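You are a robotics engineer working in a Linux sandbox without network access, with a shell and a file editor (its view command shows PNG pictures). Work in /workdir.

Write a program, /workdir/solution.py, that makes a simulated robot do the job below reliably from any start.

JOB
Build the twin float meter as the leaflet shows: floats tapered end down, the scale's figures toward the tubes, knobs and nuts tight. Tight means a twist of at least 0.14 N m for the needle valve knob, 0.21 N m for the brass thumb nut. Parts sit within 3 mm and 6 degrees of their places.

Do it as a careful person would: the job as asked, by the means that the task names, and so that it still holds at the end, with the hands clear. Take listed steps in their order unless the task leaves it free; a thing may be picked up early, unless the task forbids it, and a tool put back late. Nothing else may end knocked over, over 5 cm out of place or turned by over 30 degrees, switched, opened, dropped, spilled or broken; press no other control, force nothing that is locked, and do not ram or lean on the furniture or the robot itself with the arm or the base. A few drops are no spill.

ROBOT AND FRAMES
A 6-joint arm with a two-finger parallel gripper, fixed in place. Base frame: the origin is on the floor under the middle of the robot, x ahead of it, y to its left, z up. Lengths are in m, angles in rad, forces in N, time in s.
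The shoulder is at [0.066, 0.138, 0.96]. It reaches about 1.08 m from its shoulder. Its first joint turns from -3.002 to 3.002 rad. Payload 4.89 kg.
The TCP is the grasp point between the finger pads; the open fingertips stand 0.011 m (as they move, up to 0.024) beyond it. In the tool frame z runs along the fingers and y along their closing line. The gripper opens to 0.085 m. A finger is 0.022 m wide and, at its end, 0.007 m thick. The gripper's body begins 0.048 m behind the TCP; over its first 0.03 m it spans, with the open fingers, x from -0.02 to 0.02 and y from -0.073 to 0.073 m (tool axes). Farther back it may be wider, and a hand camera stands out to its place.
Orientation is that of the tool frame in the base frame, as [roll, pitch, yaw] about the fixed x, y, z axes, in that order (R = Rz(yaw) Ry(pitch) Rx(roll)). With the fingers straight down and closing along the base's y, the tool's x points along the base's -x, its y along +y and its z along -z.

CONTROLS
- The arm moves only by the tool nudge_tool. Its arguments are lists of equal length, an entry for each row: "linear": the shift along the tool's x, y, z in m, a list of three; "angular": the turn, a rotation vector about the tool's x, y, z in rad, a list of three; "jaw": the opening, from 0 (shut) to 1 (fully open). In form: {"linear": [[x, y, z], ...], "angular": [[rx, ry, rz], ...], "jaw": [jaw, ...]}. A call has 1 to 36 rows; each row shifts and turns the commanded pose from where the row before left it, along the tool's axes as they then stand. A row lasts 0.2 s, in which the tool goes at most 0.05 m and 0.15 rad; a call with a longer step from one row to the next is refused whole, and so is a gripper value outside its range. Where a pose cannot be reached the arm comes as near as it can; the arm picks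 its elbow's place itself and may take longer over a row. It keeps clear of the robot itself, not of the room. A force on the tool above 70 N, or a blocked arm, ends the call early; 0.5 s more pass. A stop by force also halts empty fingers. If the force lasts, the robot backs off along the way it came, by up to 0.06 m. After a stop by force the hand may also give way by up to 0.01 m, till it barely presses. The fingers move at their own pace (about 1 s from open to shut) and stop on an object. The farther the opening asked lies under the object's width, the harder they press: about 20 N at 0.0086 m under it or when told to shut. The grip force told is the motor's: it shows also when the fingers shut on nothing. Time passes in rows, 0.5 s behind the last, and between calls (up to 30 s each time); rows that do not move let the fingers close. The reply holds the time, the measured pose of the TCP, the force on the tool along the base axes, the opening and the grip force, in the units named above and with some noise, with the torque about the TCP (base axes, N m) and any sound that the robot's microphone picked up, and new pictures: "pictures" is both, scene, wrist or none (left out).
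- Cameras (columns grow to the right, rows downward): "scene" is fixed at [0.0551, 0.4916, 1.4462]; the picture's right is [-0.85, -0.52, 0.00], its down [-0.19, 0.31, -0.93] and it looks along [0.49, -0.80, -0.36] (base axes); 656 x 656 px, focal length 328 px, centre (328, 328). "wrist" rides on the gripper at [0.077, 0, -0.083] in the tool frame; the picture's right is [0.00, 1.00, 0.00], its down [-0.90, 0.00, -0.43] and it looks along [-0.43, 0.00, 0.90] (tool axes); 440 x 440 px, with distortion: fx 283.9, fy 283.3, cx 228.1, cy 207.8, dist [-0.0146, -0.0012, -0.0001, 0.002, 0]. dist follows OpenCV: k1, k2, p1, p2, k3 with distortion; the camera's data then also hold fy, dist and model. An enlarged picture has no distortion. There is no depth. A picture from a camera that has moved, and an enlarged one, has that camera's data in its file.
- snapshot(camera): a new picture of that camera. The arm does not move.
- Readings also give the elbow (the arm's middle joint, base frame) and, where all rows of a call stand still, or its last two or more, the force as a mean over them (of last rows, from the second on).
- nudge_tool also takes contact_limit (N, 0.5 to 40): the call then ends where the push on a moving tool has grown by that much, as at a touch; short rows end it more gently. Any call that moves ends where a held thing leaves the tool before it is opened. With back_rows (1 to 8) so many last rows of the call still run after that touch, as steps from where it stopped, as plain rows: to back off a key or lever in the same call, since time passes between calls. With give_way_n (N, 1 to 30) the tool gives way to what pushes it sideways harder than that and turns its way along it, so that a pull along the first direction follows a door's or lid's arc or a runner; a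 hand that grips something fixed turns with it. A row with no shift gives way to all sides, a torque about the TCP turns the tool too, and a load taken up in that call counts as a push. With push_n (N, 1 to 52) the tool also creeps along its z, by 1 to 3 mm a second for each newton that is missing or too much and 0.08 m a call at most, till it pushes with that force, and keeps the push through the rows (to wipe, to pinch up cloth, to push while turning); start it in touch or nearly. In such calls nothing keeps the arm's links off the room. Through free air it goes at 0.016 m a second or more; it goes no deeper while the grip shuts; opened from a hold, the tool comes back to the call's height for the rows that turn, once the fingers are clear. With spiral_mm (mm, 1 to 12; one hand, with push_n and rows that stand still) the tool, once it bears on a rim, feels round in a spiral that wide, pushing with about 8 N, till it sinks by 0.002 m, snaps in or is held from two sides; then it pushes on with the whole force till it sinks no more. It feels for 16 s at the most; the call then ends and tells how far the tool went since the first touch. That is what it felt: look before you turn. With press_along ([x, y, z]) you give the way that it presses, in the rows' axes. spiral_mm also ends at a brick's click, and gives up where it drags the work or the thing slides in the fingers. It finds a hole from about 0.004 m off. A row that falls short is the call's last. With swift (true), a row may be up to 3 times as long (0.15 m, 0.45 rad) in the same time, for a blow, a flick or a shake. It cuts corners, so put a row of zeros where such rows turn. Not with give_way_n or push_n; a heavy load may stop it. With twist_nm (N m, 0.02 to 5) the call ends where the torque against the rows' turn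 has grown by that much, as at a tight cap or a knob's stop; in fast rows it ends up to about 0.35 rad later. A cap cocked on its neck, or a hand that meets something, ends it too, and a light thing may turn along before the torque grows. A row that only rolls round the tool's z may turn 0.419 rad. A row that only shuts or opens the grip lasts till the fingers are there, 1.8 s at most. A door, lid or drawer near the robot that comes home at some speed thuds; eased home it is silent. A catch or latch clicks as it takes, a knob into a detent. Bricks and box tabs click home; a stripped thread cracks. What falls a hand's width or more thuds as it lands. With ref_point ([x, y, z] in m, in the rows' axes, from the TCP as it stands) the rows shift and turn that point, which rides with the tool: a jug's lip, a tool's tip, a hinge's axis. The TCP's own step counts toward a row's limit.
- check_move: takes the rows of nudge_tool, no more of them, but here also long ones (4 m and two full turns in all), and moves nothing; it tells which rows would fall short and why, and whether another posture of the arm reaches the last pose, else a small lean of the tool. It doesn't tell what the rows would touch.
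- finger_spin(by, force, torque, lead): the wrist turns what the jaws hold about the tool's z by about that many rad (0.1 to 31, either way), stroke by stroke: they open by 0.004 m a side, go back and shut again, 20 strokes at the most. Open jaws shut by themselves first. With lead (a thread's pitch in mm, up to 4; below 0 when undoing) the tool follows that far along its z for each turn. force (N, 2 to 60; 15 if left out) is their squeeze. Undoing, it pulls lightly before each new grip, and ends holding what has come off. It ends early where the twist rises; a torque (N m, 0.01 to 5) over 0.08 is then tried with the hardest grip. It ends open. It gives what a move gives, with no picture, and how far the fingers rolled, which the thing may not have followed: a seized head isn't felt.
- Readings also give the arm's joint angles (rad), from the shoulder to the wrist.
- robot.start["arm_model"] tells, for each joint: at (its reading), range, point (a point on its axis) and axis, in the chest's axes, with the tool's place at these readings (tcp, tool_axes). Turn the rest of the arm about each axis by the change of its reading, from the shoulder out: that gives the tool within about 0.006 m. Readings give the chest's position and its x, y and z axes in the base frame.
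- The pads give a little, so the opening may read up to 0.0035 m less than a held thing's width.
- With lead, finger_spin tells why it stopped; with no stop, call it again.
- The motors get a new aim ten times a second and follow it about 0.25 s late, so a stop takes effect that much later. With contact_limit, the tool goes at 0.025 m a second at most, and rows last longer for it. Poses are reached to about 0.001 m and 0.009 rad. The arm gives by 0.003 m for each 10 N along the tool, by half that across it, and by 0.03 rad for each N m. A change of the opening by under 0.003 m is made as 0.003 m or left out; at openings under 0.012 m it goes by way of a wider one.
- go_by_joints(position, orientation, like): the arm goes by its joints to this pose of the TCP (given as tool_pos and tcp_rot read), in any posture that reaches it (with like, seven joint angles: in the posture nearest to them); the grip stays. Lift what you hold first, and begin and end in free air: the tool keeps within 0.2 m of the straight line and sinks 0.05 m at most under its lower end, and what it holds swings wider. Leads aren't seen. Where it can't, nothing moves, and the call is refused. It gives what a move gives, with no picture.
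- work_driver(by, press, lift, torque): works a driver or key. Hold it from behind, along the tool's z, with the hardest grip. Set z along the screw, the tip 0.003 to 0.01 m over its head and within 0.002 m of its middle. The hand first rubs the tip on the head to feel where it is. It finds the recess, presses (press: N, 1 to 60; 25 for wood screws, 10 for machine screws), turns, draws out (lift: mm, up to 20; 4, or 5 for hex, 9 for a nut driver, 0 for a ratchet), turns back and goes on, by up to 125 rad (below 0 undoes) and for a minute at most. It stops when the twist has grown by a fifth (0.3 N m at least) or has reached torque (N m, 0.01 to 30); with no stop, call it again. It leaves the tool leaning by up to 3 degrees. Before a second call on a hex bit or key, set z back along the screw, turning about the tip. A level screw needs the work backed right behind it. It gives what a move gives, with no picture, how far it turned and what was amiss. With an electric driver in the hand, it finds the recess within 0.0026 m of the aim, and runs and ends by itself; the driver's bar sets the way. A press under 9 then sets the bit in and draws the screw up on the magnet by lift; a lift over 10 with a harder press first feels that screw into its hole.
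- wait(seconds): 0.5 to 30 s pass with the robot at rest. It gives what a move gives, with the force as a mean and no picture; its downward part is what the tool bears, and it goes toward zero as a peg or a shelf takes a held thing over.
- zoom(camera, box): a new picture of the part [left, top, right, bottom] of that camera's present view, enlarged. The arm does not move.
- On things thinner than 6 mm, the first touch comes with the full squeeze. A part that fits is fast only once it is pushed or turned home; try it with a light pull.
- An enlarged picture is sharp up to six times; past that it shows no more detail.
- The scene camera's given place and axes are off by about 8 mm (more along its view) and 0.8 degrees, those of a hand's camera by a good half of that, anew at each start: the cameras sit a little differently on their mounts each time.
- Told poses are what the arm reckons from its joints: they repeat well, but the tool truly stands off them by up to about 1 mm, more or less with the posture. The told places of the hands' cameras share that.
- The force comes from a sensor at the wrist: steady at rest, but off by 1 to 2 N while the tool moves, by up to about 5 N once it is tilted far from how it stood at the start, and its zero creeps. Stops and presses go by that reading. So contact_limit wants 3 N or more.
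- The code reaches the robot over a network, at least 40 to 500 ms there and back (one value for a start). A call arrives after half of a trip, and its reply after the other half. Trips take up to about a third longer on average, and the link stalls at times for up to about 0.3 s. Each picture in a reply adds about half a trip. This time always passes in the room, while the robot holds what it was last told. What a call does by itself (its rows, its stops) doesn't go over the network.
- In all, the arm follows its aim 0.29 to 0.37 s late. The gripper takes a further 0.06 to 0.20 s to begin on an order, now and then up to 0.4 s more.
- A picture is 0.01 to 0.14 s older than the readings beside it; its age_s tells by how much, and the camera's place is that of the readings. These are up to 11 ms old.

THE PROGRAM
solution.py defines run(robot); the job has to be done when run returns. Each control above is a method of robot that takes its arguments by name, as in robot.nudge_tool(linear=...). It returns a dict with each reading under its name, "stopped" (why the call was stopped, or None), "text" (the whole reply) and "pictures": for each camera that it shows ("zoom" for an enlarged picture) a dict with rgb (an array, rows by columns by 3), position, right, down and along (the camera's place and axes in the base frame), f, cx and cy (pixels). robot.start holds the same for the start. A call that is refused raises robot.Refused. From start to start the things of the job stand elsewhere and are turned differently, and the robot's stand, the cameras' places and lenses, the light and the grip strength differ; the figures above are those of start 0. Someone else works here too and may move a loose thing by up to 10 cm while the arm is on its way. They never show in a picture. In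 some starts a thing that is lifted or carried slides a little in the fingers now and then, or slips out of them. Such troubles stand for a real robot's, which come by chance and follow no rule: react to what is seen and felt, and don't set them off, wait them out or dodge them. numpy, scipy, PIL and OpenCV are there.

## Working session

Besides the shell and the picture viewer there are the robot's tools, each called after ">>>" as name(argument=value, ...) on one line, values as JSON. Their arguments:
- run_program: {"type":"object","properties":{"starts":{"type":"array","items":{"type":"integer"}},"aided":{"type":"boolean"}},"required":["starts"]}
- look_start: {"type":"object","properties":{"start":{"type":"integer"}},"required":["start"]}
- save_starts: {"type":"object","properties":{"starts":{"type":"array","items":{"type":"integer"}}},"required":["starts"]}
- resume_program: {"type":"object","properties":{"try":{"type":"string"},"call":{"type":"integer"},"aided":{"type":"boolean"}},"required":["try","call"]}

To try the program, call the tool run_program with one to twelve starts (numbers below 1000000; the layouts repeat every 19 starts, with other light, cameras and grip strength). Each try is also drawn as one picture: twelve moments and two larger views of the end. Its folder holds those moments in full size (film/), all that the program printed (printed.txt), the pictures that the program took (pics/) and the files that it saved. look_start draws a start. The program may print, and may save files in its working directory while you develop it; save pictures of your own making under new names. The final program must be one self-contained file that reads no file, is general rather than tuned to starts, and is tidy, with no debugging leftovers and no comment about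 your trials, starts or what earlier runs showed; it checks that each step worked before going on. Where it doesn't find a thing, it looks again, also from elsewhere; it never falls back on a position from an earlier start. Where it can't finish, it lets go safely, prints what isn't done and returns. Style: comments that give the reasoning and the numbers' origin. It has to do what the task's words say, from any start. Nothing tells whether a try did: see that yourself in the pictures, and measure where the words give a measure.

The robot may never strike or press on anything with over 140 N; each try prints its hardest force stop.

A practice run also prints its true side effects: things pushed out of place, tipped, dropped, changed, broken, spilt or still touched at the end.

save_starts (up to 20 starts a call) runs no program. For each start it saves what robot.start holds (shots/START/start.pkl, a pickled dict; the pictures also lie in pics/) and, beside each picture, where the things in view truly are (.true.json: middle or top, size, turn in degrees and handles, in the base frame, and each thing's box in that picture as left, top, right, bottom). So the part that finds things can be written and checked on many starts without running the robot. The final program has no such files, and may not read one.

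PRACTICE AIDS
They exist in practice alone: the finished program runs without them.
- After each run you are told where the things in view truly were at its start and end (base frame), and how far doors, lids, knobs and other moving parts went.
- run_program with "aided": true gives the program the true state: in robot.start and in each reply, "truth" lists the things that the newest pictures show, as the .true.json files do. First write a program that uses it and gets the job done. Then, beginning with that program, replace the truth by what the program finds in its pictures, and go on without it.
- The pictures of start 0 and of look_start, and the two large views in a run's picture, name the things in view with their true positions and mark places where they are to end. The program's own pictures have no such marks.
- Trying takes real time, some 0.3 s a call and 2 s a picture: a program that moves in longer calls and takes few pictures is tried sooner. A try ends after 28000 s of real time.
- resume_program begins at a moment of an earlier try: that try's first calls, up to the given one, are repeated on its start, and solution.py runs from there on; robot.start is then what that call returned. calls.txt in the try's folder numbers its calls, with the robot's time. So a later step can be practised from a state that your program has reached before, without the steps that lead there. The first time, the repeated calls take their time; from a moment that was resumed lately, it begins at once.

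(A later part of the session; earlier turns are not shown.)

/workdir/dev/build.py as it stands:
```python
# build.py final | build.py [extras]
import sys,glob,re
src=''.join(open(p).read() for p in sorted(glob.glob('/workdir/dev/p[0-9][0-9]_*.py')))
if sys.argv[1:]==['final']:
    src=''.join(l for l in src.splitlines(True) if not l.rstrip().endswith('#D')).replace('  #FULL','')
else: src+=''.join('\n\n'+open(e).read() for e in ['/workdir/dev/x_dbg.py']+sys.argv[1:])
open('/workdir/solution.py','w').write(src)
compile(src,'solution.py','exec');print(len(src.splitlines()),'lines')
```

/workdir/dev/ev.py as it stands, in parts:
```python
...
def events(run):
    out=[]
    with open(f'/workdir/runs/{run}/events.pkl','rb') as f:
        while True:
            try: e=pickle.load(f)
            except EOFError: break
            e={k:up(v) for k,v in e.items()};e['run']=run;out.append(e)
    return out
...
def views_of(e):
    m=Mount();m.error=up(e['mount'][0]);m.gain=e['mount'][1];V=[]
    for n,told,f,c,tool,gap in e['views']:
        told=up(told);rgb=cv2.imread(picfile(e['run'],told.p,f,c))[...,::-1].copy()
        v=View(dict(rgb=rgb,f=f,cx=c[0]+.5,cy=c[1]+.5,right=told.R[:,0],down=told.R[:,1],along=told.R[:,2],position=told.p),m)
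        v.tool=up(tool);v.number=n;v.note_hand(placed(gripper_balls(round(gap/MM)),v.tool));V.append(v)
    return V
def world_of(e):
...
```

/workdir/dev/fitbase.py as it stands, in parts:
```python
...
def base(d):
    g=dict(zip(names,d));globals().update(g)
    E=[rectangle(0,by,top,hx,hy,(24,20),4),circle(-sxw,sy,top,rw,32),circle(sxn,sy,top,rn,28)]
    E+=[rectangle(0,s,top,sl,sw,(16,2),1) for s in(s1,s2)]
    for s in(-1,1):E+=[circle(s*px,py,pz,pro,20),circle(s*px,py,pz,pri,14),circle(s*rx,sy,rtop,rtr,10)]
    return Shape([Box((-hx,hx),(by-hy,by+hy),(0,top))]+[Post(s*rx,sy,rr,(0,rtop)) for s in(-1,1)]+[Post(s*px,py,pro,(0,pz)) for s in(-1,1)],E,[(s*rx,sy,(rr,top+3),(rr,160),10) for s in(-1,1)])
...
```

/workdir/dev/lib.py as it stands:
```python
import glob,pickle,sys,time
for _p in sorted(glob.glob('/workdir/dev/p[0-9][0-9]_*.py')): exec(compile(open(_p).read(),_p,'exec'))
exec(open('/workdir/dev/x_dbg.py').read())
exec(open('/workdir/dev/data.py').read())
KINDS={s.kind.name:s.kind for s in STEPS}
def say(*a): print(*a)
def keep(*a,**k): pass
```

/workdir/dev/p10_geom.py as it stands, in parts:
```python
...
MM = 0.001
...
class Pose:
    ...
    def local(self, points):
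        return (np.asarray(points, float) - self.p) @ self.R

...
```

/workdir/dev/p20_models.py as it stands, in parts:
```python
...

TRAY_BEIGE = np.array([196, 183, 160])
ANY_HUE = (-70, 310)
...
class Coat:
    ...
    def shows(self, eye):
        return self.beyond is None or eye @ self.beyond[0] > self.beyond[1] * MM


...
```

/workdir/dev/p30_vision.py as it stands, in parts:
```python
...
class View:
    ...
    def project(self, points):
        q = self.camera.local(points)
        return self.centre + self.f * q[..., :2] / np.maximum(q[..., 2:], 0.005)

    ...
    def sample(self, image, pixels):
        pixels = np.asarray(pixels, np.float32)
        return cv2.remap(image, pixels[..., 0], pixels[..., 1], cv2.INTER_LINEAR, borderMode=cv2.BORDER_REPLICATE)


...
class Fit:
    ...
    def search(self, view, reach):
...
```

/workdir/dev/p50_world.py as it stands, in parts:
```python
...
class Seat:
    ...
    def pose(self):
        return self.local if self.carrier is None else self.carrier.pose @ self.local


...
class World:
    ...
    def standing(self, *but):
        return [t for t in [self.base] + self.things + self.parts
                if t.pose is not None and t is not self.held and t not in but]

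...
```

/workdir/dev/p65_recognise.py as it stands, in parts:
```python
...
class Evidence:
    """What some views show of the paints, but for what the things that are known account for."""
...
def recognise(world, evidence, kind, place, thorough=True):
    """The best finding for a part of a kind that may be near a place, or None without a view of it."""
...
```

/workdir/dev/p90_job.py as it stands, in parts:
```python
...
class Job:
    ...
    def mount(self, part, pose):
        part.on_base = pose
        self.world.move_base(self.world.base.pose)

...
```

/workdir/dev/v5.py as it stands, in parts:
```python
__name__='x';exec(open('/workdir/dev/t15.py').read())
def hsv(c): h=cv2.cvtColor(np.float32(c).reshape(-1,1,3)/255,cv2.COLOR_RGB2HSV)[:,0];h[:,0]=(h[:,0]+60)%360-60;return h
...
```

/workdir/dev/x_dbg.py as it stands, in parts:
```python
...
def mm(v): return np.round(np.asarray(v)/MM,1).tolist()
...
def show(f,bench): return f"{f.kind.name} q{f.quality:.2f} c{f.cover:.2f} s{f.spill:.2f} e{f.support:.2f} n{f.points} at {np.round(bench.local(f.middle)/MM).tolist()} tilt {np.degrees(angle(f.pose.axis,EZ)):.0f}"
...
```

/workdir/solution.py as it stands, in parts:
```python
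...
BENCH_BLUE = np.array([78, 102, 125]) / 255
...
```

```bash
cd /workdir; cat dev/p80_finder.py; cat dev/ev.py dev/t15.py dev/t16.py dev/v4.py
```

```text
# --------------------------------------------------------- finding the parts

# Till they are found, the things on the bench are taken to fill these boxes: the tallest loose
# part stands 108 mm high, the base's rods 184 mm and the leaflet, behind them, 270 mm.
UNSEEN_FIXTURES = Thing("fixtures", Shape([Box((-700, 700), (-400, 400), (0, 200)),
                                           Box((-700, 700), (50, 400), (0, 280))], [], clear=True))
UNSEEN_PARTS = Thing("loose parts", Shape([Box((-600, 600), (-320, 400), (0, 112))], [], clear=True))

# Places (m, in the base's frame) that are looked at from two sides each, and those sides' azimuths.
SURVEYS = ((((-0.33, -0.04), (0, -0.04), (0.33, -0.04)), (0.65, -0.65)),
           (((0.42, -0.12), (0.14, -0.14), (-0.14, -0.14), (-0.42, -0.12), (-0.36, 0.16), (0, 0.06), (0.36, 0.16)),
            (1.2, -1.2)))

# The paints in the order in which they are looked for, the doubtful ones last, and the quality from
# which a finding is beyond doubt. Right ones reach 1.3 to 1.9, but only about 1 for glass and white.
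SURE = {WHITE: 1.0, BLUE: 1.3, GREEN: 1.3, ORANGE: 1.3, YELLOW: 1.3, BRASS: 1.3, RED: 1.25, GLASS: 0.95, BLACK: 1.2}
DOUBT = 0.3  # a finding so far under that still counts if there is no better one


class Finder:
    def __init__(self, world):
        self.world, self.eyes = world, Eyes(world)
        self.bench, self.outline = None, None

    @property
    def front(self):
        return self.bench.yaw - np.pi / 2

    def find_fixtures(self):
        """Finds the base, and calibrates the camera on it; then the leaflet, the trays and the parts."""
        world, eyes = self.world, self.eyes
        self.bench = UNSEEN_FIXTURES.pose = find_bench(world.robot.start["pictures"]["scene"])
        world.things = [UNSEEN_FIXTURES]
        for aside in (0, 0.4, -0.4):
            overview = eyes.look(self.bench((0, -0.05, 0)), 2, self.front + aside, 0.25, 0.62)
            fit = spot_base(overview, self.bench, 0.25, 0.5)
            if fit.support > 0.35:
                break
        else:
            raise Trouble("the meter's base wasn't found")
        self.bench = UNSEEN_PARTS.pose = world.base.pose = level_pose((*fit.pose.p[:2], BENCH_HEIGHT), fit.pose.yaw)
        leaflet = Thing("leaflet", LEAFLET, spot_leaflet(overview, self.bench), LEAFLET_COATS)
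        world.things = [UNSEEN_PARTS, leaflet]
        self.calibrate()
        self.bench, leaflet.pose = world.base.pose, spot_leaflet(overview, world.base.pose)

        views = self.survey(*SURVEYS[0])
        self.outline = bench_outline([overview] + views)
        tube_tray, frame_tray = (Thing("tray", fit.shape, fit.pose) for fit in spot_trays(overview, views, self.bench))
        world.things = [leaflet, tube_tray, frame_tray]
        eyes.mount.gain = TRAY_BEIGE / tray_colour(overview, [tube_tray, frame_tray])
        world.holders = [Seat([kind], at_mm(x, y, TRAY_FLOOR), tube_tray, 12)
                         for kind, (x, y, _) in zip((WIDE_TUBE, NARROW_TUBE), TUBE_HOLDERS)]
        world.holders += [Seat([SCALE, GUARD], at_mm(0, y, TRAY_FLOOR), frame_tray, 16) for y in (SCALE_HOLDER, GUARD_HOLDER)]
        with self.wary():
            self.sort_out(views)

    def calibrate(self):
        """Looks at the base from far, near and all round: only so do a shift and a turn of the camera differ."""
        world, eyes, fits = self.world, self.eyes, []
        middle = world.base.pose((0, -0.008, 0.04))
        for aside, slant, distance in ((0, 0.25, 0.6), (1.4, 0.54, 0.34), (0, 0.69, 0.34), (-1.4, 0.54, 0.34),
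                                       (-0.3, 0.3, 0.3), (0.7, 0.14, 0.34), (-0.7, 0.5, 0.45)):
            fit = spot_base(eyes.look(middle, 0.19, self.front + aside, slant, distance), world.base.pose, 0.04, 0.12)
            say("calib", round(fit.support, 2), mm(fit.pose.p - world.base.pose.p))  #D
            if fit.support > 0.45:
                fits.append(fit)
            if len(fits) == 5:
                break
        if len(fits) < 3:
            raise Trouble("the meter's base wasn't seen well enough")
        world.base.pose = calibrate(eyes.mount, fits)
        say("mount", mm(eyes.mount.error.p), np.degrees(turn_vector(eyes.mount.error.R)).round(2), eyes.mount.gain.round(2))  #D

    @contextlib.contextmanager
    def wary(self):
        """While a part is missing it may stand anywhere, so the hand keeps above all of them."""
        self.world.things.append(UNSEEN_PARTS)
        try:
            yield
        finally:
            self.world.things.remove(UNSEEN_PARTS)

    def survey(self, places, asides):
        """Four enlarged pictures from each standpoint: the smallest part needs about 2 pixels a mm."""
        views = []
        for k, (x, y) in enumerate(places):
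            for aside in asides[::(-1) ** k]:
                try:
                    self.eyes.face(self.bench((x, y, 0)), self.front + aside, 0.55, 0.5)
                except NoWay:
                    continue
                camera = self.eyes.camera_at(self.world.arm.pose)
                views += [self.eyes.zoom(camera((right, down, 0.5)), 0.25) for right in (-0.11, 0.11) for down in (-0.125, 0.085)]
        return views

    def missing(self, paint):
        return [part for part in self.world.parts if part.pose is None and part.kind.paint is paint]

    def sort_out(self, views):
        """Finds the missing parts that some views of the bench hint at."""
        for paint, sure in SURE.items():
            doubtful = []
            for place in self.likely_places(views, paint):
                finding = self.inspect(paint, place)
                if finding is not None and finding.quality > sure:
                    self.accept(finding)
                elif finding is not None:
                    doubtful.append(finding)
            for finding in sorted(doubtful, key=lambda f: -f.quality):
                if any(part.kind is finding.kind for part in self.missing(paint)) and self.is_new(finding.middle):
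                    self.accept(finding)

    def loose_kinds(self, paint):
        return list(dict.fromkeys(p.kind for p in self.world.parts if p.on_base is None and p.kind.paint is paint))

    def is_new(self, place):
        return all(np.linalg.norm(part.middle - place) > 10 * MM for part in self.world.parts if part.pose is not None)

    def likely_places(self, views, paint):
        """Yields places worth a close look, the likeliest first, for as long as a part of the paint is missing."""
        plan, tried = Plan(self.bench((0, 0.05, 0)), 0.6, 3 * MM), []
        on_bench = np.zeros(plan.places.shape[:2], np.uint8)
        cv2.fillConvexPoly(on_bench, np.rint((self.outline - plan.corner) / plan.cell).astype(np.int32), 1)
        on_bench = cv2.dilate(on_bench, np.ones((5, 5)))
        # A part's middle is about 10 mm up, or 50 mm if it is tall or has fallen on the base.
        for height in (50, 10) if paint in (GLASS, WHITE) else (10, 50):
            if not self.missing(paint):
                return
            evidence, kinds = Evidence(views, self.world.standing()), [part.kind for part in self.missing(paint)]
            places = evidence.spots(paint, plan, BENCH_HEIGHT + height * MM, on_bench, 10 if paint is BLACK else 6)
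            places += [seat.pose(kind.shape.middle) for seat in self.world.holders for kind in set(kinds) if kind in seat.kinds]
            guesses = [recognise(self.world, evidence, kind, place, False) for place in places for kind in set(kinds)]
            guesses = sorted((g for g in guesses if g is not None and g.quality > 0.45), key=lambda g: -g.quality)
            say("guesses", kinds[0].name, height, [(round(g.quality, 2), self.bench.local(g.middle).round(3).tolist()) for g in guesses[:5]])  #D
            looks = len(kinds) + 2
            for guess in guesses:
                if looks and self.missing(paint) and self.is_new(guess.middle) and all(
                        np.linalg.norm(guess.middle - place) > 15 * MM for place in tried):
                    looks -= 1
                    tried.append(guess.middle)
                    yield guess.middle

    def inspect(self, paint, place):
        """The loose part of a paint that close looks at a place show, if any."""
        kinds, views, best = self.loose_kinds(paint), [], None
        span = max(kind.shape.size for kind in kinds) + 0.035
        # Starting on the side where the hand is saves a swing.
        side = np.sign(self.bench.local(self.eyes.camera_at(self.world.arm.pose).p - place + self.bench.p)[0]) or 1
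        for aside, slant in ((0.7, 0.55), (-0.7, 0.42), (0, 0.72)):
            try:
                views.append(self.eyes.look(place, span, self.front + side * aside, slant, 0.3))
            except NoWay:
                continue
            if len(views) > 1:
                evidence = Evidence(views, self.world.standing())
                findings = [f for f in (recognise(self.world, evidence, kind, place) for kind in kinds) if f is not None]
                best = max(findings, key=lambda f: f.quality, default=None)
                say("inspect", len(views), [show(f, self.bench) for f in findings])  #D
                keep("inspect", self.world, views=views, kinds=[k.name for k in kinds], place=place)  #D
                if best is None or not SURE[paint] - 2 * DOUBT < best.quality < SURE[paint] + 0.1:
                    break
                place = best.middle
        return best if best is not None and best.quality > SURE[paint] - DOUBT else None

    def accept(self, finding):
        """Gives the pose to a missing part of its kind; with none missing, someone has moved a known one."""
        parts = [part for part in self.world.parts if part.kind is finding.kind and part.on_base is None]
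        min(parts, key=lambda p: 0 if p.pose is None else np.linalg.norm(p.middle - finding.middle)).pose = finding.pose

    def find(self, part, last_seen=None):
        """Looks for a part where it was last seen, then all over the bench, from ever more sides."""
        with self.wary():
            finding = None if last_seen is None else self.inspect(part.kind.paint, last_seen)
            if finding is not None and finding.quality > SURE[part.kind.paint] - DOUBT / 2:
                self.accept(finding)
            for places, asides in SURVEYS:
                if part.pose is None:
                    self.sort_out(self.survey(places, asides))
        return part.pose is not None

    def fit_base(self, view):
        """Corrects the base's pose by a view of it. False if the view doesn't show it there."""
        world = self.world
        others = [(part.shape, part.pose) for part in world.parts if part.on_base is not None or part is world.held]
        for search in (3, 12):
            fit = Fit([view], BASE, world.base.pose, (search / 2, 2, 1.5, 1, 1, 0.8), LEVEL, others, search)
            say("base", mm(fit.pose.p - world.base.pose.p), round(np.degrees(fit.pose.yaw - world.base.pose.yaw), 2), round(fit.support, 2), fit.points)  #D
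            if fit.support > 0.42:
                world.move_base(fit.pose)
                return True
        return False

    def shows_mounted(self, views, part, pose):
        """The finding for a part at its place in the meter, with its height left free."""
        eye, middle = views[0].camera.p, pose(part.shape.middle)
        known = []
        for thing in self.world.standing(part):
            # Only what is opaque and nearer hides the part's paint.
            hides = isinstance(thing, Part) and thing.kind.coats[0].paint is not GLASS and (
                np.linalg.norm(thing.middle - eye) < np.linalg.norm(middle - eye))
            known.append(Thing(thing.name, thing.shape, thing.pose, thing.coats if hides else ()))
        return Finding(Evidence(views, known), views, part.kind, pose, (20, 20, 0.2, 1e3, 1e3, 1e3), 3)

    def find_base(self):
        """Looks for the base from high above, after someone has moved it."""
        world = self.world
        for aside in (0, 0.8, -0.8):
            view = self.eyes.look(world.base.pose.p, 0.42, self.front + aside, 0.2, 0.5)
            if self.fit_base(view):
                return
            before, fit = world.base.pose, spot_base(view, world.base.pose, 0.12, 0.8)
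            world.move_base(level_pose((*fit.pose.p[:2], BENCH_HEIGHT), fit.pose.yaw))
            if self.fit_base(view):
                return
            world.move_base(before)
        raise Trouble("the meter's base wasn't found again")

    def free_spot(self, part):
        """The roomiest place on the bare bench before the base, where a part can be stood or laid."""
        places = self.bench([(x, y, 0) for x in np.arange(-0.2, 0.21, 0.02) for y in np.arange(-0.22, -0.11, 0.015)])
        things = self.world.standing(part)
        # Low things such as a tray's rim hinder the hand less than tall ones.
        room = np.min([np.maximum(solid.distance(thing.pose.local(places + 2 * MM * EZ)), 0)
                       * (1.6 if solid.high[2] < 13 * MM else 1) for thing in things for solid in thing.shape.solids], 0)
        edge = np.array([cv2.pointPolygonTest(self.outline, tuple(place[:2]), True) for place in places])
        return places[np.minimum(room, edge).argmax()]
# rebuilds worlds and views from a run's events.pkl
exec(open('/workdir/dev/lib.py').read())
class R_: pass
def up(x): return Pose(x[1],x[2]) if isinstance(x,tuple) and len(x)==3 and isinstance(x[0],str) and x[0]=='pose' else x
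def events(run):
    out=[]
    with open(f'/workdir/runs/{run}/events.pkl','rb') as f:
        while True:
            try: e=pickle.load(f)
            except EOFError: break
            e={k:up(v) for k,v in e.items()};e['run']=run;out.append(e)
    return out
import json
@functools.lru_cache(None)
def picindex(run):
    fs=sorted(glob.glob(f'/workdir/runs/{run}/pics/*_zoom.json'));js=[json.load(open(f)) for f in fs]
    js=[j.get('camera',j) if isinstance(j.get('camera'),dict) else j for j in js]
    return fs,np.array([[*np.multiply(j['position'],1e4),j['f'],j['cx'],j['cy']] for j in js])
def picfile(run,p,f,c):
    fs,A=picindex(run);d=np.abs(A-[*(p*1e4),f,c[0]+.5,c[1]+.5]).sum(1);assert d.min()<3,d.min()
    return fs[d.argmin()][:-4]+'png'
def views_of(e):
    m=Mount();m.error=up(e['mount'][0]);m.gain=e['mount'][1];V=[]
    for n,told,f,c,tool,gap in e['views']:
        told=up(told);rgb=cv2.imread(picfile(e['run'],told.p,f,c))[...,::-1].copy()
        v=View(dict(rgb=rgb,f=f,cx=c[0]+.5,cy=c[1]+.5,right=told.R[:,0],down=told.R[:,1],along=told.R[:,2],position=told.p),m)
        v.tool=up(tool);v.number=n;v.note_hand(placed(gripper_balls(round(gap/MM)),v.tool));V.append(v)
    return V
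def world_of(e):
    r=R_();r.start=pickle.load(open('/workdir/shots/0/start.pkl','rb'));w=World(r)
    w.arm.pose=w.arm.aim=e['tool'];w.arm.gap=e['gap'];w.in_hand=e['in_hand']
    for name,tube,pose,mounted in e['things']:
        pose=up(pose)
        if name=='meter base': w.base.pose=pose
        elif name=='leaflet': w.things.append(Thing(name,LEAFLET,pose,LEAFLET_COATS))
        elif name=='tray':
            t=Thing(name,TUBE_TRAY if tube else FRAME_TRAY,pose);w.things.append(t)
            w.holders+=[Seat([kind], at_mm(x, y, TRAY_FLOOR), t, 12) for kind, (x, y, _) in zip((WIDE_TUBE, NARROW_TUBE), TUBE_HOLDERS)] if tube else [Seat([SCALE, GUARD], at_mm(0, y, TRAY_FLOOR), t, 16) for y in (SCALE_HOLDER, GUARD_HOLDER)]
        elif name in KINDS:
            p=Part(KINDS[name],pose);w.parts.append(p)
            if mounted: p.on_base=w.base.pose.inverse()@pose
            if name==e['held'] and w.held is None: w.held=p
    return w
def cont(v,shape,pose,others=()): return seen_contour(v,shape,pose,others).points
exec(open('dev/lib.py').read())
KINDS={k.name:k for k in (KNOB,WIDE_BUSH,NARROW_BUSH,WIDE_TUBE,NARROW_TUBE,WIDE_FLOAT,NARROW_FLOAT,WIDE_STOP,NARROW_STOP,SCALE,GUARD,HEAD,NUT)}
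def mkworld(s):
    V,T,P,m=load(s)
    log,_=pickle.load(open(f'/workdir/data/c{s}.pkl','rb'))
    for tag,a,r in log:
        if 'zoom' in r['pictures']:
            v=[v for t,v in V if v.rgb.shape==r['pictures']['zoom']['rgb'].shape and np.array_equal(v.rgb[:3],r['pictures']['zoom']['rgb'][:3])][0]
            v.note_hand(placed(gripper_balls(85),Pose(a['tool_pos'],Rotation.from_euler('xyz',a['tcp_rot']).as_matrix())))
    vs=[v for t,v in V if t in('obl','top')]
    f=np.concatenate([v.rgb[::4,::4].reshape(-1,3) for v in vs]).astype(float)+1
    b=(f[:,2]>1.3*f[:,0])&(f[:,1]>1.15*f[:,0])&(f[:,2]>40)
    m.gain=BENCH_BLUE*255/np.median(f[b],0)
    w=World.__new__(World);w.bench_height=0.74;w.held=None;w.parts=[];w.holders=[];w.base=Thing("base",BASE,P,BASE_COATS)
    v=View(log[0][2]['pictures']['wrist'],m);f=v.rgb.astype(np.float32)+1
    pl=Plan(P([0,0.15,0]),0.4,4*MM)
    light=np.clip((f.min(2)/np.percentile(f.min(2),95)-0.5)*3,0,1)
    r=pl.find(pl.draw(v,light,0.74,0.3),[(-235,235,-20,25,-1),(-210,210,0,25,1)],P.yaw+np.arange(-.3,.31,.03))
    w.things=[Thing('leaflet',LEAFLET,level_pose((r[1],r[2],0.74),r[3]),LEAFLET_COATS)]
    for t in T:
        if 'tray' in t['name']: w.things.append(Thing(t['name'],TUBE_TRAY if 'tube' in t['name'] else FRAME_TRAY,level_pose([*t['centre'][:2],0.74],np.radians(t['yaw']))))
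        if t['name'] in('scale plate','splash guard'): w.things.append(Part(KINDS[t['name']],level_pose([*t['centre'][:2],t['foot_top_z'][0]],np.radians(t['yaw']))))
    return w,V,T,P,vs
if __name__=='__main__':
  for s in map(int,sys.argv[1:]):
    w,V,T,P,vs=mkworld(s);t0=time.time()
    plan=Plan(P([0,0.05,0]),0.6,3*MM);loc=P.local(np.dstack([plan.places,plan.places[...,0]*0+.74]))
    allowed=(np.abs(loc[...,0])<0.53)&(loc[...,1]>-0.25)&(loc[...,1]<0.37)
    ev=Evidence(vs,w.standing())
    for kind in KINDS.values():
        if kind in(SCALE,GUARD): continue
        spots=ev.spots(kind.paint,plan,0.79 if kind.paint is GLASS else 0.75,allowed)
        F=[f for f in (recognise(w,ev,kind,p) for p in spots) if f]
        line=f'{s} {kind.name:18s} n={len(spots)}'
        used=set()
        for t in T:
            if t['name']==kind.name:
                f=min(F,key=lambda f:np.linalg.norm(f.middle-t['centre'])) if F else None
                if f is None: line+=' NONE';continue
                e=np.linalg.norm(f.middle-t['centre'])/MM;tl=np.degrees(angle(f.pose.axis,EZ))
                if e<10: used|={id(g) for g in F if np.linalg.norm(g.middle-f.middle)<0.01}
                line+=f" | e{e:.1f} tilt {tl:.0f}/{t['tilt']} c{f.cover:.2f} s{f.spill:.2f} e{f.support:.2f} q{f.quality:.2f}"+(' BAD' if e>3 or abs(tl-t['tilt'])>9 else '')
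        print(line,'| false',[round(f.quality,2) for f in F if id(f) not in used])
    print('time',round(time.time()-t0,1))
import sys;__name__='x';exec(open('dev/t15.py').read())
# close views only
for s in map(int,sys.argv[1:]):
    w,V,T,P,vs=mkworld(s)
    for t in T:
        if t['name'] not in KINDS: continue
        kind=KINDS[t['name']]
        if kind in(SCALE,GUARD): continue
        oth=[Part(KINDS[u['name']],level_pose([*u['centre'][:2],u['foot_top_z'][0]])) for u in T if u is not t and 'sight' in u['name'] and 'sight' in t['name']];ev=Evidence(t['views'],w.standing()+oth);p=np.r_[np.array(t['centre'][:2])+np.random.normal(0,.003,2),0.75]
        if 'tube' in kind.name and 'bush' not in kind.name: p[2]=0.79
        t0=time.time();f=recognise(w,ev,kind,p);t0=time.time()-t0
        if f is None: print(s,kind.name,'NONE BAD');continue
        e=np.linalg.norm(f.middle-t['centre'])/MM;tl=np.degrees(angle(f.pose.axis,EZ))
        o=kind.name.replace('wide','X').replace('narrow','wide').replace('X','narrow');g=recognise(w,ev,KINDS[o],p) if o!=kind.name else None
        print(f"{s} {kind.name:18s} n{len(t['views'])} t{t0:.1f} e{e:.1f} tilt {tl:.0f}/{t['tilt']} c{f.cover:.2f} s{f.spill:.2f} e{f.support:.2f} q{f.quality:.2f}"+(' BAD' if e>3 or abs(tl-t['tilt'])>9 else ''),g and f'other {g.quality:.2f}')
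exec(open('/workdir/dev/ev.py').read())
E=[e for e in events('013_start10') if e['tag']=='inspect' and 'splash guard' in e['kinds']]
ims=[]
for e in E:
    V=views_of(e);w=world_of(e);ev=Evidence(V,w.standing())
    print(e['n'],mm(w.base.pose.local(e['place'])),[(bool(v.shows(e['place'],6)),in_sight(e['place'],v.camera.p,ev.known)) for v in V])
    if len(ims)<8: ims+=[draw(v,[e['place'][None]]) for v in V[:2]]
sheet(ims,4)
```

```bash
cd /workdir; sed -i 's/TRAY_BEIGE = np.array(\[196, 183, 160\])/TRAY_BEIGE = np.array([185, 174, 153])/' dev/p20_models.py; cat dev/lib.py
python3 - <<'E'
s=open('/workdir/dev/t15.py').read()
s=s.replace("""    f=np.concatenate([v.rgb[::4,::4].reshape(-1,3) for v in vs]).astype(float)+1
    b=(f[:,2]>1.3*f[:,0])&(f[:,1]>1.15*f[:,0])&(f[:,2]>40)
    m.gain=BENCH_BLUE*255/np.median(f[b],0)
""","")
s=s.replace("    return w,V,T,P,vs","""    trays=[t for t in w.things if 'tray' in t.name];fl=np.array(list(itertools.product(range(-110,111,10),range(-110,111,10),[4])))*MM
    px=np.concatenate([v.sample(v.rgb,v.project(t.pose(fl))[None])[0][v.shows(t.pose(fl))] for v in vs for t in trays])
    m.gain=TRAY_BEIGE/np.median(px,0)
    return w,V,T,P,vs""")
open('/workdir/dev/t15.py','w').write(s)
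E
python3 dev/build.py; ls data | head -30
```

```text
import glob,pickle,sys,time
for _p in sorted(glob.glob('/workdir/dev/p[0-9][0-9]_*.py')): exec(compile(open(_p).read(),_p,'exec'))
exec(open('/workdir/dev/x_dbg.py').read())
exec(open('/workdir/dev/data.py').read())
KINDS={s.kind.name:s.kind for s in STEPS}
def say(*a): print(*a)
def keep(*a,**k): pass
2300 lines
c0.pkl
c1.pkl
c10.pkl
c11.pkl
c12.pkl
c13.pkl
c14.pkl
c15.pkl
c16.pkl
c17.pkl
c18.pkl
c2.pkl
c3.pkl
c4.pkl
c5.pkl
c6.pkl
c7.pkl
c8.pkl
c9.pkl
calib.pkl
colours.pkl
```

```bash
cd /workdir; export OMP_NUM_THREADS=1; (python3 dev/t16.py 0 2 4 6 8 10 12 14 16 18 > /tmp/a.txt 2>&1 &  python3 dev/t16.py 1 3 5 7 9 11 13 15 17 > /tmp/b.txt 2>&1; wait); cat /tmp/a.txt /tmp/b.txt | wc -l; grep -h "BAD\|Error" /tmp/a.txt /tmp/b.txt; python3 - <<'E'
import re,collections
D=collections.defaultdict(list);O=collections.defaultdict(list)
for l in open('/tmp/a.txt').readlines()+open('/tmp/b.txt').readlines():
    m=re.match(r'(\d+) (.*?)\s+n\d.* q(-?[\d.]+)',l)
    if m:
        D[m[2]].append((float(m[3]),int(m[1])))
        o=re.search(r'other (-?[\d.]+)',l)
        if o: O[m[2]].append(round(float(m[3])-float(o[1]),2))
for k,v in D.items(): v.sort();print(k,v[:4],v[len(v)//2][0],sorted(O[k])[:2])
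E
```

```text
247
4 narrow float       n1 t0.9 e26.2 tilt 47/0 c0.98 s0.00 e0.52 q1.50 BAD other 1.43
8 wide tube bush NONE BAD
8 wide sight tube NONE BAD
8 wide float NONE BAD
8 wide float stop NONE BAD
8 narrow tube bush NONE BAD
8 narrow sight tube NONE BAD
8 narrow float NONE BAD
8 narrow float stop NONE BAD
12 needle valve knob  n1 t1.1 e4.9 tilt 90/90 c0.86 s0.00 e0.55 q1.41 BAD None
13 wide sight tube    n1 t0.4 e77.4 tilt 0/0 c0.00 s0.00 e0.00 q0.00 BAD other 0.00
13 narrow float NONE BAD
wide tube bush [(1.8, 9), (1.81, 15), (1.81, 16), (1.82, 12)] 1.87 [0.91, 0.93]
wide sight tube [(0.0, 13), (1.07, 15), (1.16, 6), (1.2, 9)] 1.29 [0.0, 0.36]
wide float [(0.96, 13), (1.33, 1), (1.36, 3), (1.38, 6)] 1.41 [0.22, 0.37]
wide float stop [(1.57, 18), (1.66, 16), (1.67, 5), (1.69, 15)] 1.76 [0.91, 0.94]
narrow tube bush [(1.78, 6), (1.78, 9), (1.79, 17), (1.8, 7)] 1.83 [0.8, 0.81]
narrow sight tube [(0.88, 13), (1.1, 11), (1.12, 16), (1.15, 6)] 1.21 [0.29, 0.3]
narrow float [(0.94, 2), (1.05, 7), (1.29, 5), (1.3, 0)] 1.38 [0.07, 0.29]
narrow float stop [(1.17, 5), (1.64, 7), (1.66, 3), (1.66, 9)] 1.7 [0.57, 0.59]
head block [(1.42, 6), (1.43, 16), (1.48, 10), (1.5, 9)] 1.63 []
needle valve knob [(1.41, 12), (1.42, 2), (1.52, 6), (1.52, 6)] 1.67 []
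brass thumb nut [(1.21, 2), (1.29, 1), (1.5, 12), (1.5, 17)] 1.67 []
```

```bash
cd /workdir; export OMP_NUM_THREADS=1; ls runs | tail -20; cat > dev/w1.py <<'E'
exec(open('/workdir/dev/ev.py').read())
def new_gain(run,E=None):
    E=E or events(run);e=[e for e in E if e['tag']=='survey'][0];V=views_of(e);w=world_of(e)
    trays=[t for t in w.things if 'tray' in t.name];fl=np.array(list(itertools.product(range(-110,111,10),range(-110,111,10),[4])))*MM
    px=np.concatenate([v.sample(v.rgb,v.project(t.pose(fl))[None])[0][v.shows(t.pose(fl))] for v in V for t in trays])
    return TRAY_BEIGE/np.median(px,0)
if __name__=='__main__':
  for run in sys.argv[1:]:
    A=events(run);g=new_gain(run,A);print(run,g.round(2))
    for e in A:
        if e['tag']=='inspect' and ('splash guard' in e['kinds'] or 'scale plate' in e['kinds'] or 'head block' in e['kinds']):
            V=views_of(e);V[0].mount.gain=g;w=world_of(e);ev=Evidence(V,w.standing())
            F=[recognise(w,ev,KINDS[k],e['place']) for k in e['kinds']]
            print(e['n'],len(V),mm(w.base.pose.local(e['place'])),[show(f,w.base.pose) for f in F if f])
E
python3 dev/w1.py $(ls runs | grep '^013')
```

```text
008_start11
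008_start12
008_start13
008_start14
008_start15
008_start16
008_start17
008_start18
009_start16
010_start13
010_start16
010_start18
011_start13
011_start16
011_start18
012_start16
013_start0
013_start10
013_start13
013_start3
013_start0 [0.94 0.96 0.92]
46 2 [239.2, 84.9, 56.0] ['scale plate q1.37 c0.84 s0.00 e0.54 n169 at [240.0, 86.0, 56.0] tilt 0']
50 2 [257.4, -76.3, 12.0] ['splash guard q1.03 c0.97 s0.24 e0.30 n153 at [221.0, -70.0, 28.0] tilt 104', 'head block q1.71 c0.82 s0.00 e0.89 n239 at [257.0, -76.0, 12.0] tilt 0']
54 2 [240.2, 29.6, 56.0] ['splash guard q1.48 c0.77 s0.00 e0.71 n167 at [241.0, 30.0, 56.0] tilt 0', 'head block q0.26 c0.00 s0.00 e0.34 n48 at [242.0, 105.0, 51.0] tilt 63']
56 3 [240.8, 30.4, 56.1] ['splash guard q1.46 c0.78 s0.00 e0.68 n240 at [241.0, 30.0, 56.0] tilt 0', 'head block q0.00 c0.00 s0.00 e0.02 n8 at [240.0, -76.0, 12.0] tilt 0']
013_start10 [0.89 0.88 0.85]
46 2 [272.6, 70.7, 56.0] ['scale plate q1.39 c0.85 s0.00 e0.54 n169 at [273.0, 71.0, 56.0] tilt 0']
50 2 [281.0, -80.0, 12.0] ['splash guard q0.63 c0.67 s0.15 e0.11 n140 at [270.0, -63.0, 56.0] tilt 180', 'head block q1.43 c0.69 s0.00 e0.74 n209 at [281.0, -80.0, 12.0] tilt 0']
54 2 [269.4, 14.9, 56.0] ['splash guard q1.39 c0.72 s0.00 e0.67 n167 at [269.0, 15.0, 56.0] tilt 0', 'head block q0.58 c0.00 s0.00 e0.58 n96 at [281.0, -80.0, 16.0] tilt 3']
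283 2 [269.4, 14.8, 56.0] ['splash guard q1.39 c0.72 s0.00 e0.67 n167 at [269.0, 15.0, 56.0] tilt 0', 'head block q0.51 c0.00 s0.00 e0.51 n96 at [281.0, -81.0, 18.0] tilt 6']
287 2 [275.3, 30.9, 56.0] ['splash guard q1.41 c0.74 s0.00 e0.66 n133 at [269.0, 15.0, 56.0] tilt 0', 'head block q-0.00 c0.00 s0.00 e0.00 n1 at [275.0, -76.0, 12.0] tilt 0']
291 2 [293.0, 70.2, 16.1] []
427 2 [269.7, 15.0, 56.0] ['splash guard q1.43 c0.77 s0.00 e0.67 n167 at [270.0, 15.0, 56.0] tilt 0', 'head block q0.70 c0.00 s0.00 e0.70 n97 at [282.0, -80.0, 13.0] tilt 1']
431 2 [273.4, 41.9, 27.2] ['splash guard q1.42 c0.76 s0.00 e0.66 n133 at [270.0, 16.0, 57.0] tilt 0', 'head block q0.00 c0.00 s0.00 e0.00 n1 at [273.0, -65.0, 12.0] tilt 0']
435 2 [258.2, 31.1, 56.0] ['splash guard q1.34 c0.74 s0.00 e0.61 n133 at [270.0, 15.0, 56.0] tilt 0', 'head block q-0.00 c0.00 s0.00 e0.00 n7 at [258.0, -74.0, 12.0] tilt 0']
439 2 [290.4, 47.3, 23.3] ['splash guard q1.48 c0.77 s0.00 e0.71 n133 at [269.0, 16.0, 56.0] tilt 0', 'head block q0.02 c0.00 s0.00 e0.20 n10 at [290.0, -61.0, 28.0] tilt 73']
513 2 [269.7, 15.4, 56.0] ['splash guard q1.44 c0.76 s0.00 e0.67 n167 at [270.0, 16.0, 56.0] tilt 0', 'head block q0.67 c0.00 s0.00 e0.67 n104 at [282.0, -80.0, 13.0] tilt 1']
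013_start13 [0.92 0.93 0.93]
46 2 [270.3, 74.6, 56.0] ['scale plate q1.50 c0.84 s0.00 e0.65 n169 at [272.0, 76.0, 56.0] tilt 0']
50 2 [240.3, -39.0, 12.0] ['splash guard q0.92 c1.00 s0.35 e0.30 n147 at [246.0, -1.0, 26.0] tilt 108', 'head block q1.75 c0.88 s0.00 e0.87 n209 at [240.0, -38.0, 12.0] tilt 0']
54 2 [270.5, 18.7, 56.0] ['splash guard q1.49 c0.79 s0.00 e0.70 n167 at [271.0, 20.0, 56.0] tilt 0', 'head block q0.82 c0.00 s0.00 e0.82 n164 at [241.0, -39.0, 13.0] tilt 1']
395 2 [274.7, 74.3, 47.7] ['splash guard q1.40 c0.93 s0.02 e0.51 n153 at [281.0, 47.0, 15.0] tilt 95', 'head block q0.90 c0.38 s0.07 e0.61 n109 at [232.0, -3.0, 70.0] tilt 98']
397 3 [282.2, 46.9, 15.9] ['splash guard q1.33 c0.85 s0.00 e0.49 n233 at [281.0, 47.0, 19.0] tilt 92', 'head block q0.00 c0.00 s0.00 e0.00 n1 at [281.0, -60.0, 12.0] tilt 0']
476 2 [265.9, 72.8, 56.6] ['splash guard q1.59 c0.88 s0.00 e0.71 n167 at [265.0, 73.0, 56.0] tilt 3', 'head block q0.01 c0.00 s0.00 e0.06 n10 at [265.0, -39.0, 12.0] tilt 0']
478 3 [265.7, 72.2, 57.7] ['splash guard q1.58 c0.88 s0.00 e0.69 n240 at [265.0, 73.0, 56.0] tilt 3', 'head block q0.00 c0.00 s0.00 e0.00 n1 at [264.0, -37.0, 24.0] tilt 89']
512 2 [263.7, 69.0, 56.0] ['splash guard q1.60 c0.87 s0.00 e0.73 n167 at [265.0, 72.0, 56.0] tilt 2', 'head block q0.24 c0.00 s0.00 e0.24 n82 at [143.0, 92.0, 32.0] tilt 75']
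514 3 [265.3, 69.2, 56.4] ['splash guard q1.59 c0.88 s0.00 e0.71 n240 at [265.0, 72.0, 56.0] tilt 2', 'head block q-0.00 c0.00 s0.00 e0.00 n1 at [264.0, -46.0, 21.0] tilt 47']
518 2 [257.4, 120.4, 15.3] ['splash guard q1.46 c0.84 s0.00 e0.63 n125 at [266.0, 72.0, 57.0] tilt 2', 'head block q0.00 c0.00 s0.00 e0.00 n1 at [256.0, 13.0, 23.0] tilt 75']
520 3 [175.3, 71.0, 21.1] ['splash guard q1.40 c0.84 s0.00 e0.57 n155 at [266.0, 72.0, 58.0] tilt 3', 'head block q0.37 c0.00 s0.00 e0.61 n18 at [72.0, 57.0, 34.0] tilt 69']
524 2 [105.7, 166.4, 10.9] []
528 2 [271.3, 126.8, 12.9] ['splash guard q0.00 c0.00 s0.00 e0.00 n1 at [137.0, 83.0, 52.0] tilt 0', 'head block q-0.00 c0.00 s0.00 e0.00 n1 at [271.0, 10.0, 22.0] tilt 58']
564 2 [239.9, -38.8, 12.0] ['head block q1.77 c0.88 s0.00 e0.89 n209 at [234.0, -39.0, 12.0] tilt 0']
013_start3 [0.97 0.97 0.97]
46 2 [580.9, -86.7, 29.1] ['scale plate q0.07 c1.00 s0.96 e0.04 n144 at [606.0, -78.0, 32.0] tilt 70']
50 2 [251.5, 56.9, 56.0] ['scale plate q1.36 c0.81 s0.00 e0.55 n169 at [252.0, 57.0, 56.0] tilt 0']
54 2 [252.9, -65.2, 12.0] ['splash guard q0.84 c0.82 s0.20 e0.22 n152 at [255.0, -32.0, 26.0] tilt 107', 'head block q1.72 c0.84 s0.00 e0.88 n209 at [253.0, -65.0, 12.0] tilt 0']
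58 2 [251.9, 0.8, 56.0] ['splash guard q1.43 c0.78 s0.00 e0.65 n167 at [253.0, 1.0, 56.0] tilt 0', 'head block q0.59 c0.00 s0.00 e0.59 n84 at [225.0, -91.0, 72.0] tilt 89']
312 2 [249.9, 61.7, 47.7] ['scale plate q1.24 c0.80 s0.01 e0.45 n139 at [260.0, 59.0, 62.0] tilt 168']
766 2 [255.1, 53.7, 47.7] ['splash guard q1.54 c0.89 s0.00 e0.65 n167 at [254.0, 57.0, 56.0] tilt 0', 'head block q0.02 c0.00 s0.00 e0.19 n10 at [255.0, -60.0, 12.0] tilt 0']
768 3 [255.3, 59.4, 57.6] ['splash guard q1.52 c0.91 s0.00 e0.61 n240 at [254.0, 57.0, 56.0] tilt 0', 'head block q0.17 c0.00 s0.00 e0.54 n34 at [238.0, -52.0, 49.0] tilt 92']
```

```bash
cd /workdir; for r in 0 3 10 13; do echo "--- $r"; awk '/===== head/{f=1} /===== brass/{f=0} f' runs/013_start$r/log.txt | cut -c1-190 | head -34; done
```

```text
--- 0
   713  377 ===== head block
   713  377 plan seat 0.45 grip [0.0, 0.0, 30.3] 0 slant 0
   721  381 hover head block q1.85 c0.92 s0.00 e0.94 n105 at [257.0, -76.0, 12.0] tilt 0 [0.1, -0.1, -0.0]
   728  384 shut 34.0 19.8 [-0.2 -0.1  0.4]
   730  386 inhand 0.88 57 [0.89, 0.89, 0.89, 0.89, 0.2] True [-0.1, -0.3, 0.0] [-0.  -0.  -0.2] gap 34.0
   736  388 inhand 0.95 57 [0.96, 0.96, 0.96, 0.96, 0.22] True [0.4, -0.2, 0.0] [-0.  -0.1 -0.1] gap 34.0
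   736  389 base [-0.2, 0.5, 0.0] -0.02 0.89 47
   743  391   lower False 3.1 [-0.4 -0.2  0.5] [ 0.03 -0.04  0.01] [0.0, 0.0, 0.0]
   744  392   lower False 3.1 [-0.6 -0.2  0.7] [ 0.04 -0.07  0.  ] [0.0, 0.0, 0.0]
   744  392 feel [0.0, 0.0, 0.0] above 0.1 off [-0.3, 0.4, 0.1]
   748  395 check head block q1.17 c0.88 s0.04 e0.33 n92 at [0.0, 8.0, 161.0] tilt 0 [-0.1, 0.0, 0.8]
--- 3
  1352  788 ===== head block
  1352  788 plan seat 0.48 grip [0.0, 0.0, 30.3] 0 slant 0
  1362  792 hover head block q1.82 c0.91 s0.00 e0.91 n105 at [254.0, -65.0, 12.0] tilt 0 [-0.9, -0.7, -0.0]
  1368  795 shut 33.8 28.7 [-0.9  0.   1. ]
  1370  797 inhand 0.79 57 [0.88, 0.88, 0.88, 0.88, 0.46] True [0.1, -0.3, 0.0] [-0.  -0.2 -0.1] gap 33.8
  1375  799 inhand 0.79 57 [0.79, 0.77, 0.79, 0.79, 0.18] True [0.1, 0.2, 0.0] [-0.  -0.1  0. ] gap 33.8
  1375  800 base [-0.4, 0.2, 0.0] 0.03 0.86 41
  1380  802   lower False 15.8 [-0.7  0.1 -0.1] [-0.08 -0.11 -0.01] [0.0, 0.0, 0.0]
  1382  803   lower False 15.7 [-0.6  0.   0.5] [ 0.   -0.11  0.  ] [0.0, 0.0, 0.0]
  1382  803 feel [0.0, 0.0, 0.0] above 12.7 off [0.2, 0.7, 12.7]
  1386  806 check head block q0.91 c0.91 s0.20 e0.20 n91 at [-0.0, 8.0, 164.0] tilt 0 [0.0, 0.1, 4.2]
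--- 10
--- 13
  1052  554 ===== head block
  1052  554 plan seat 0.58 grip [0.0, 0.0, 30.3] 0 slant 0
  1061  558 hover head block q1.70 c0.91 s0.00 e0.80 n105 at [235.0, -38.0, 12.0] tilt 0 [4.6, 3.8, -0.0]
  1061  558 TROUBLE it isn't where it was seen []
  1072  564 inspect 2 ['head block q1.78 c0.89 s0.00 e0.89 n209 at [235.0, -39.0, 12.0] tilt 0']
  1072  564 plan seat 0.57 grip [0.0, 0.0, 30.3] 0 slant 0
  1080  567 hover head block q1.75 c0.91 s0.00 e0.83 n105 at [234.0, -38.0, 12.0] tilt 0 [0.9, -0.2, -0.0]
  1086  570 shut 34.0 31.1 [0.8 0.  0.8]
  1088  572 inhand 0.88 60 [0.92, 0.68, 0.9, 0.68, 0.19] True [0.0, -0.8, 0.0] [-0.  -0.1 -0.3] gap 34.0
  1096  574 inhand 0.89 61 [0.92, 0.73, 0.65, 0.72, 0.22] True [0.2, -0.4, -0.0] [-0.  -0.1 -0. ] gap 34.0
  1096  575 base [-0.1, 1.0, 0.0] -0.03 0.84 65
  1099  577   lower False 33.9 [ 0.5  0.8 -1.5] [-0.02  0.05 -0.05] [0.0, 0.0, 0.0]
  1101  578   lower False 28.8 [ 0.1  0.5 -1.6] [ 0.11  0.06 -0.08] [0.0, 0.0, 0.0]
  1102  579   lower False 27.9 [-0.2  0.8 -0.5] [ 0.05  0.02 -0.07] [0.0, 0.0, 0.0]
  1104  580   lower False 24.3 [ 0.7  0.9 -0.7] [ 0.    0.11 -0.06] [0.0, 0.0, 0.0]
  1105  581   lower False 23.0 [-0.2  0.5 -1.9] [ 0.05 -0.05 -0.05] [0.0, 0.0, 0.0]
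  1105  581 feel [0.0, 0.0, 0.0] above 20.0 off [0.1, -0.2, 20.0]
  1110  584   lower False 33.4 [-0.8  2.4 -1.4] [ 0.06  0.05 -0.09] [0.0, 0.0, 0.0]
  1112  585   lower False 27.6 [ 0.   0.7 -0.8] [ 0.07  0.07 -0.03] [0.0, 0.0, 0.0]
  1113  586   lower False 27.1 [-0.1  0.7 -1.4] [-0.01  0.02 -0.03] [0.0, 0.0, 0.0]
  1113  586 feel [1.8, 0.0, 0.0] above 24.1 off [0.7, 0.3, 24.1]
  1118  589   lower False 35.1 [ 0.6 -0.3  0.3] [-0.02  0.07 -0.02] [0.0, 0.0, 0.0]
  1119  590   lower False 35.1 [ 0.4 -0.7  0.5] [ 0.05  0.01 -0.04] [0.0, 0.0, 0.0]
  1119  590 feel [-1.8, 0.0, 0.0] above 32.1 off [-1.3, -1.1, 32.1]
  1123  593   lower False 35.5 [-0.1  0.3  0.2] [-0.06 -0.01 -0.02] [0.0, 0.0, 0.0]
  1124  594   lower False 35.1 [0.1 0.2 0.8] [-0.08  0.01 -0.01] [0.0, 0.0, 0.0]
  1124  594 feel [0.9, 1.6, 0.0] above 32.1 off [1.3, 2.1, 32.1]
  1129  597   lower False 35.3 [0.5 0.2 0.4] [-0.11  0.09 -0.01] [0.0, 0.0, 0.0]
  1130  598   lower False 35.2 [0.3 0.  0.8] [-0.12  0.04  0.01] [0.0, 0.0, 0.0]
  1130  598 feel [-0.9, -1.6, 0.0] above 32.2 off [-0.7, -1.8, 32.2]
  1137  601   lower False 9.4 [ 1.3 -0.8 -0.9] [ 0.05  0.09 -0.03] [0.0, 0.0, 0.0]
  1139  602   lower False 3.2 [ 0.7 -0.3  0.4] [ 0.01  0.04 -0.01] [0.0, 0.0, 0.0]
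  1140  603   lower False 3.2 [ 0.5 -0.1  0.7] [ 0.    0.05 -0.02] [0.0, 0.0, 0.0]
  1140  603 feel [-0.9, 1.6, 0.0] above 0.2 off [-0.8, 1.2, 0.2]
```

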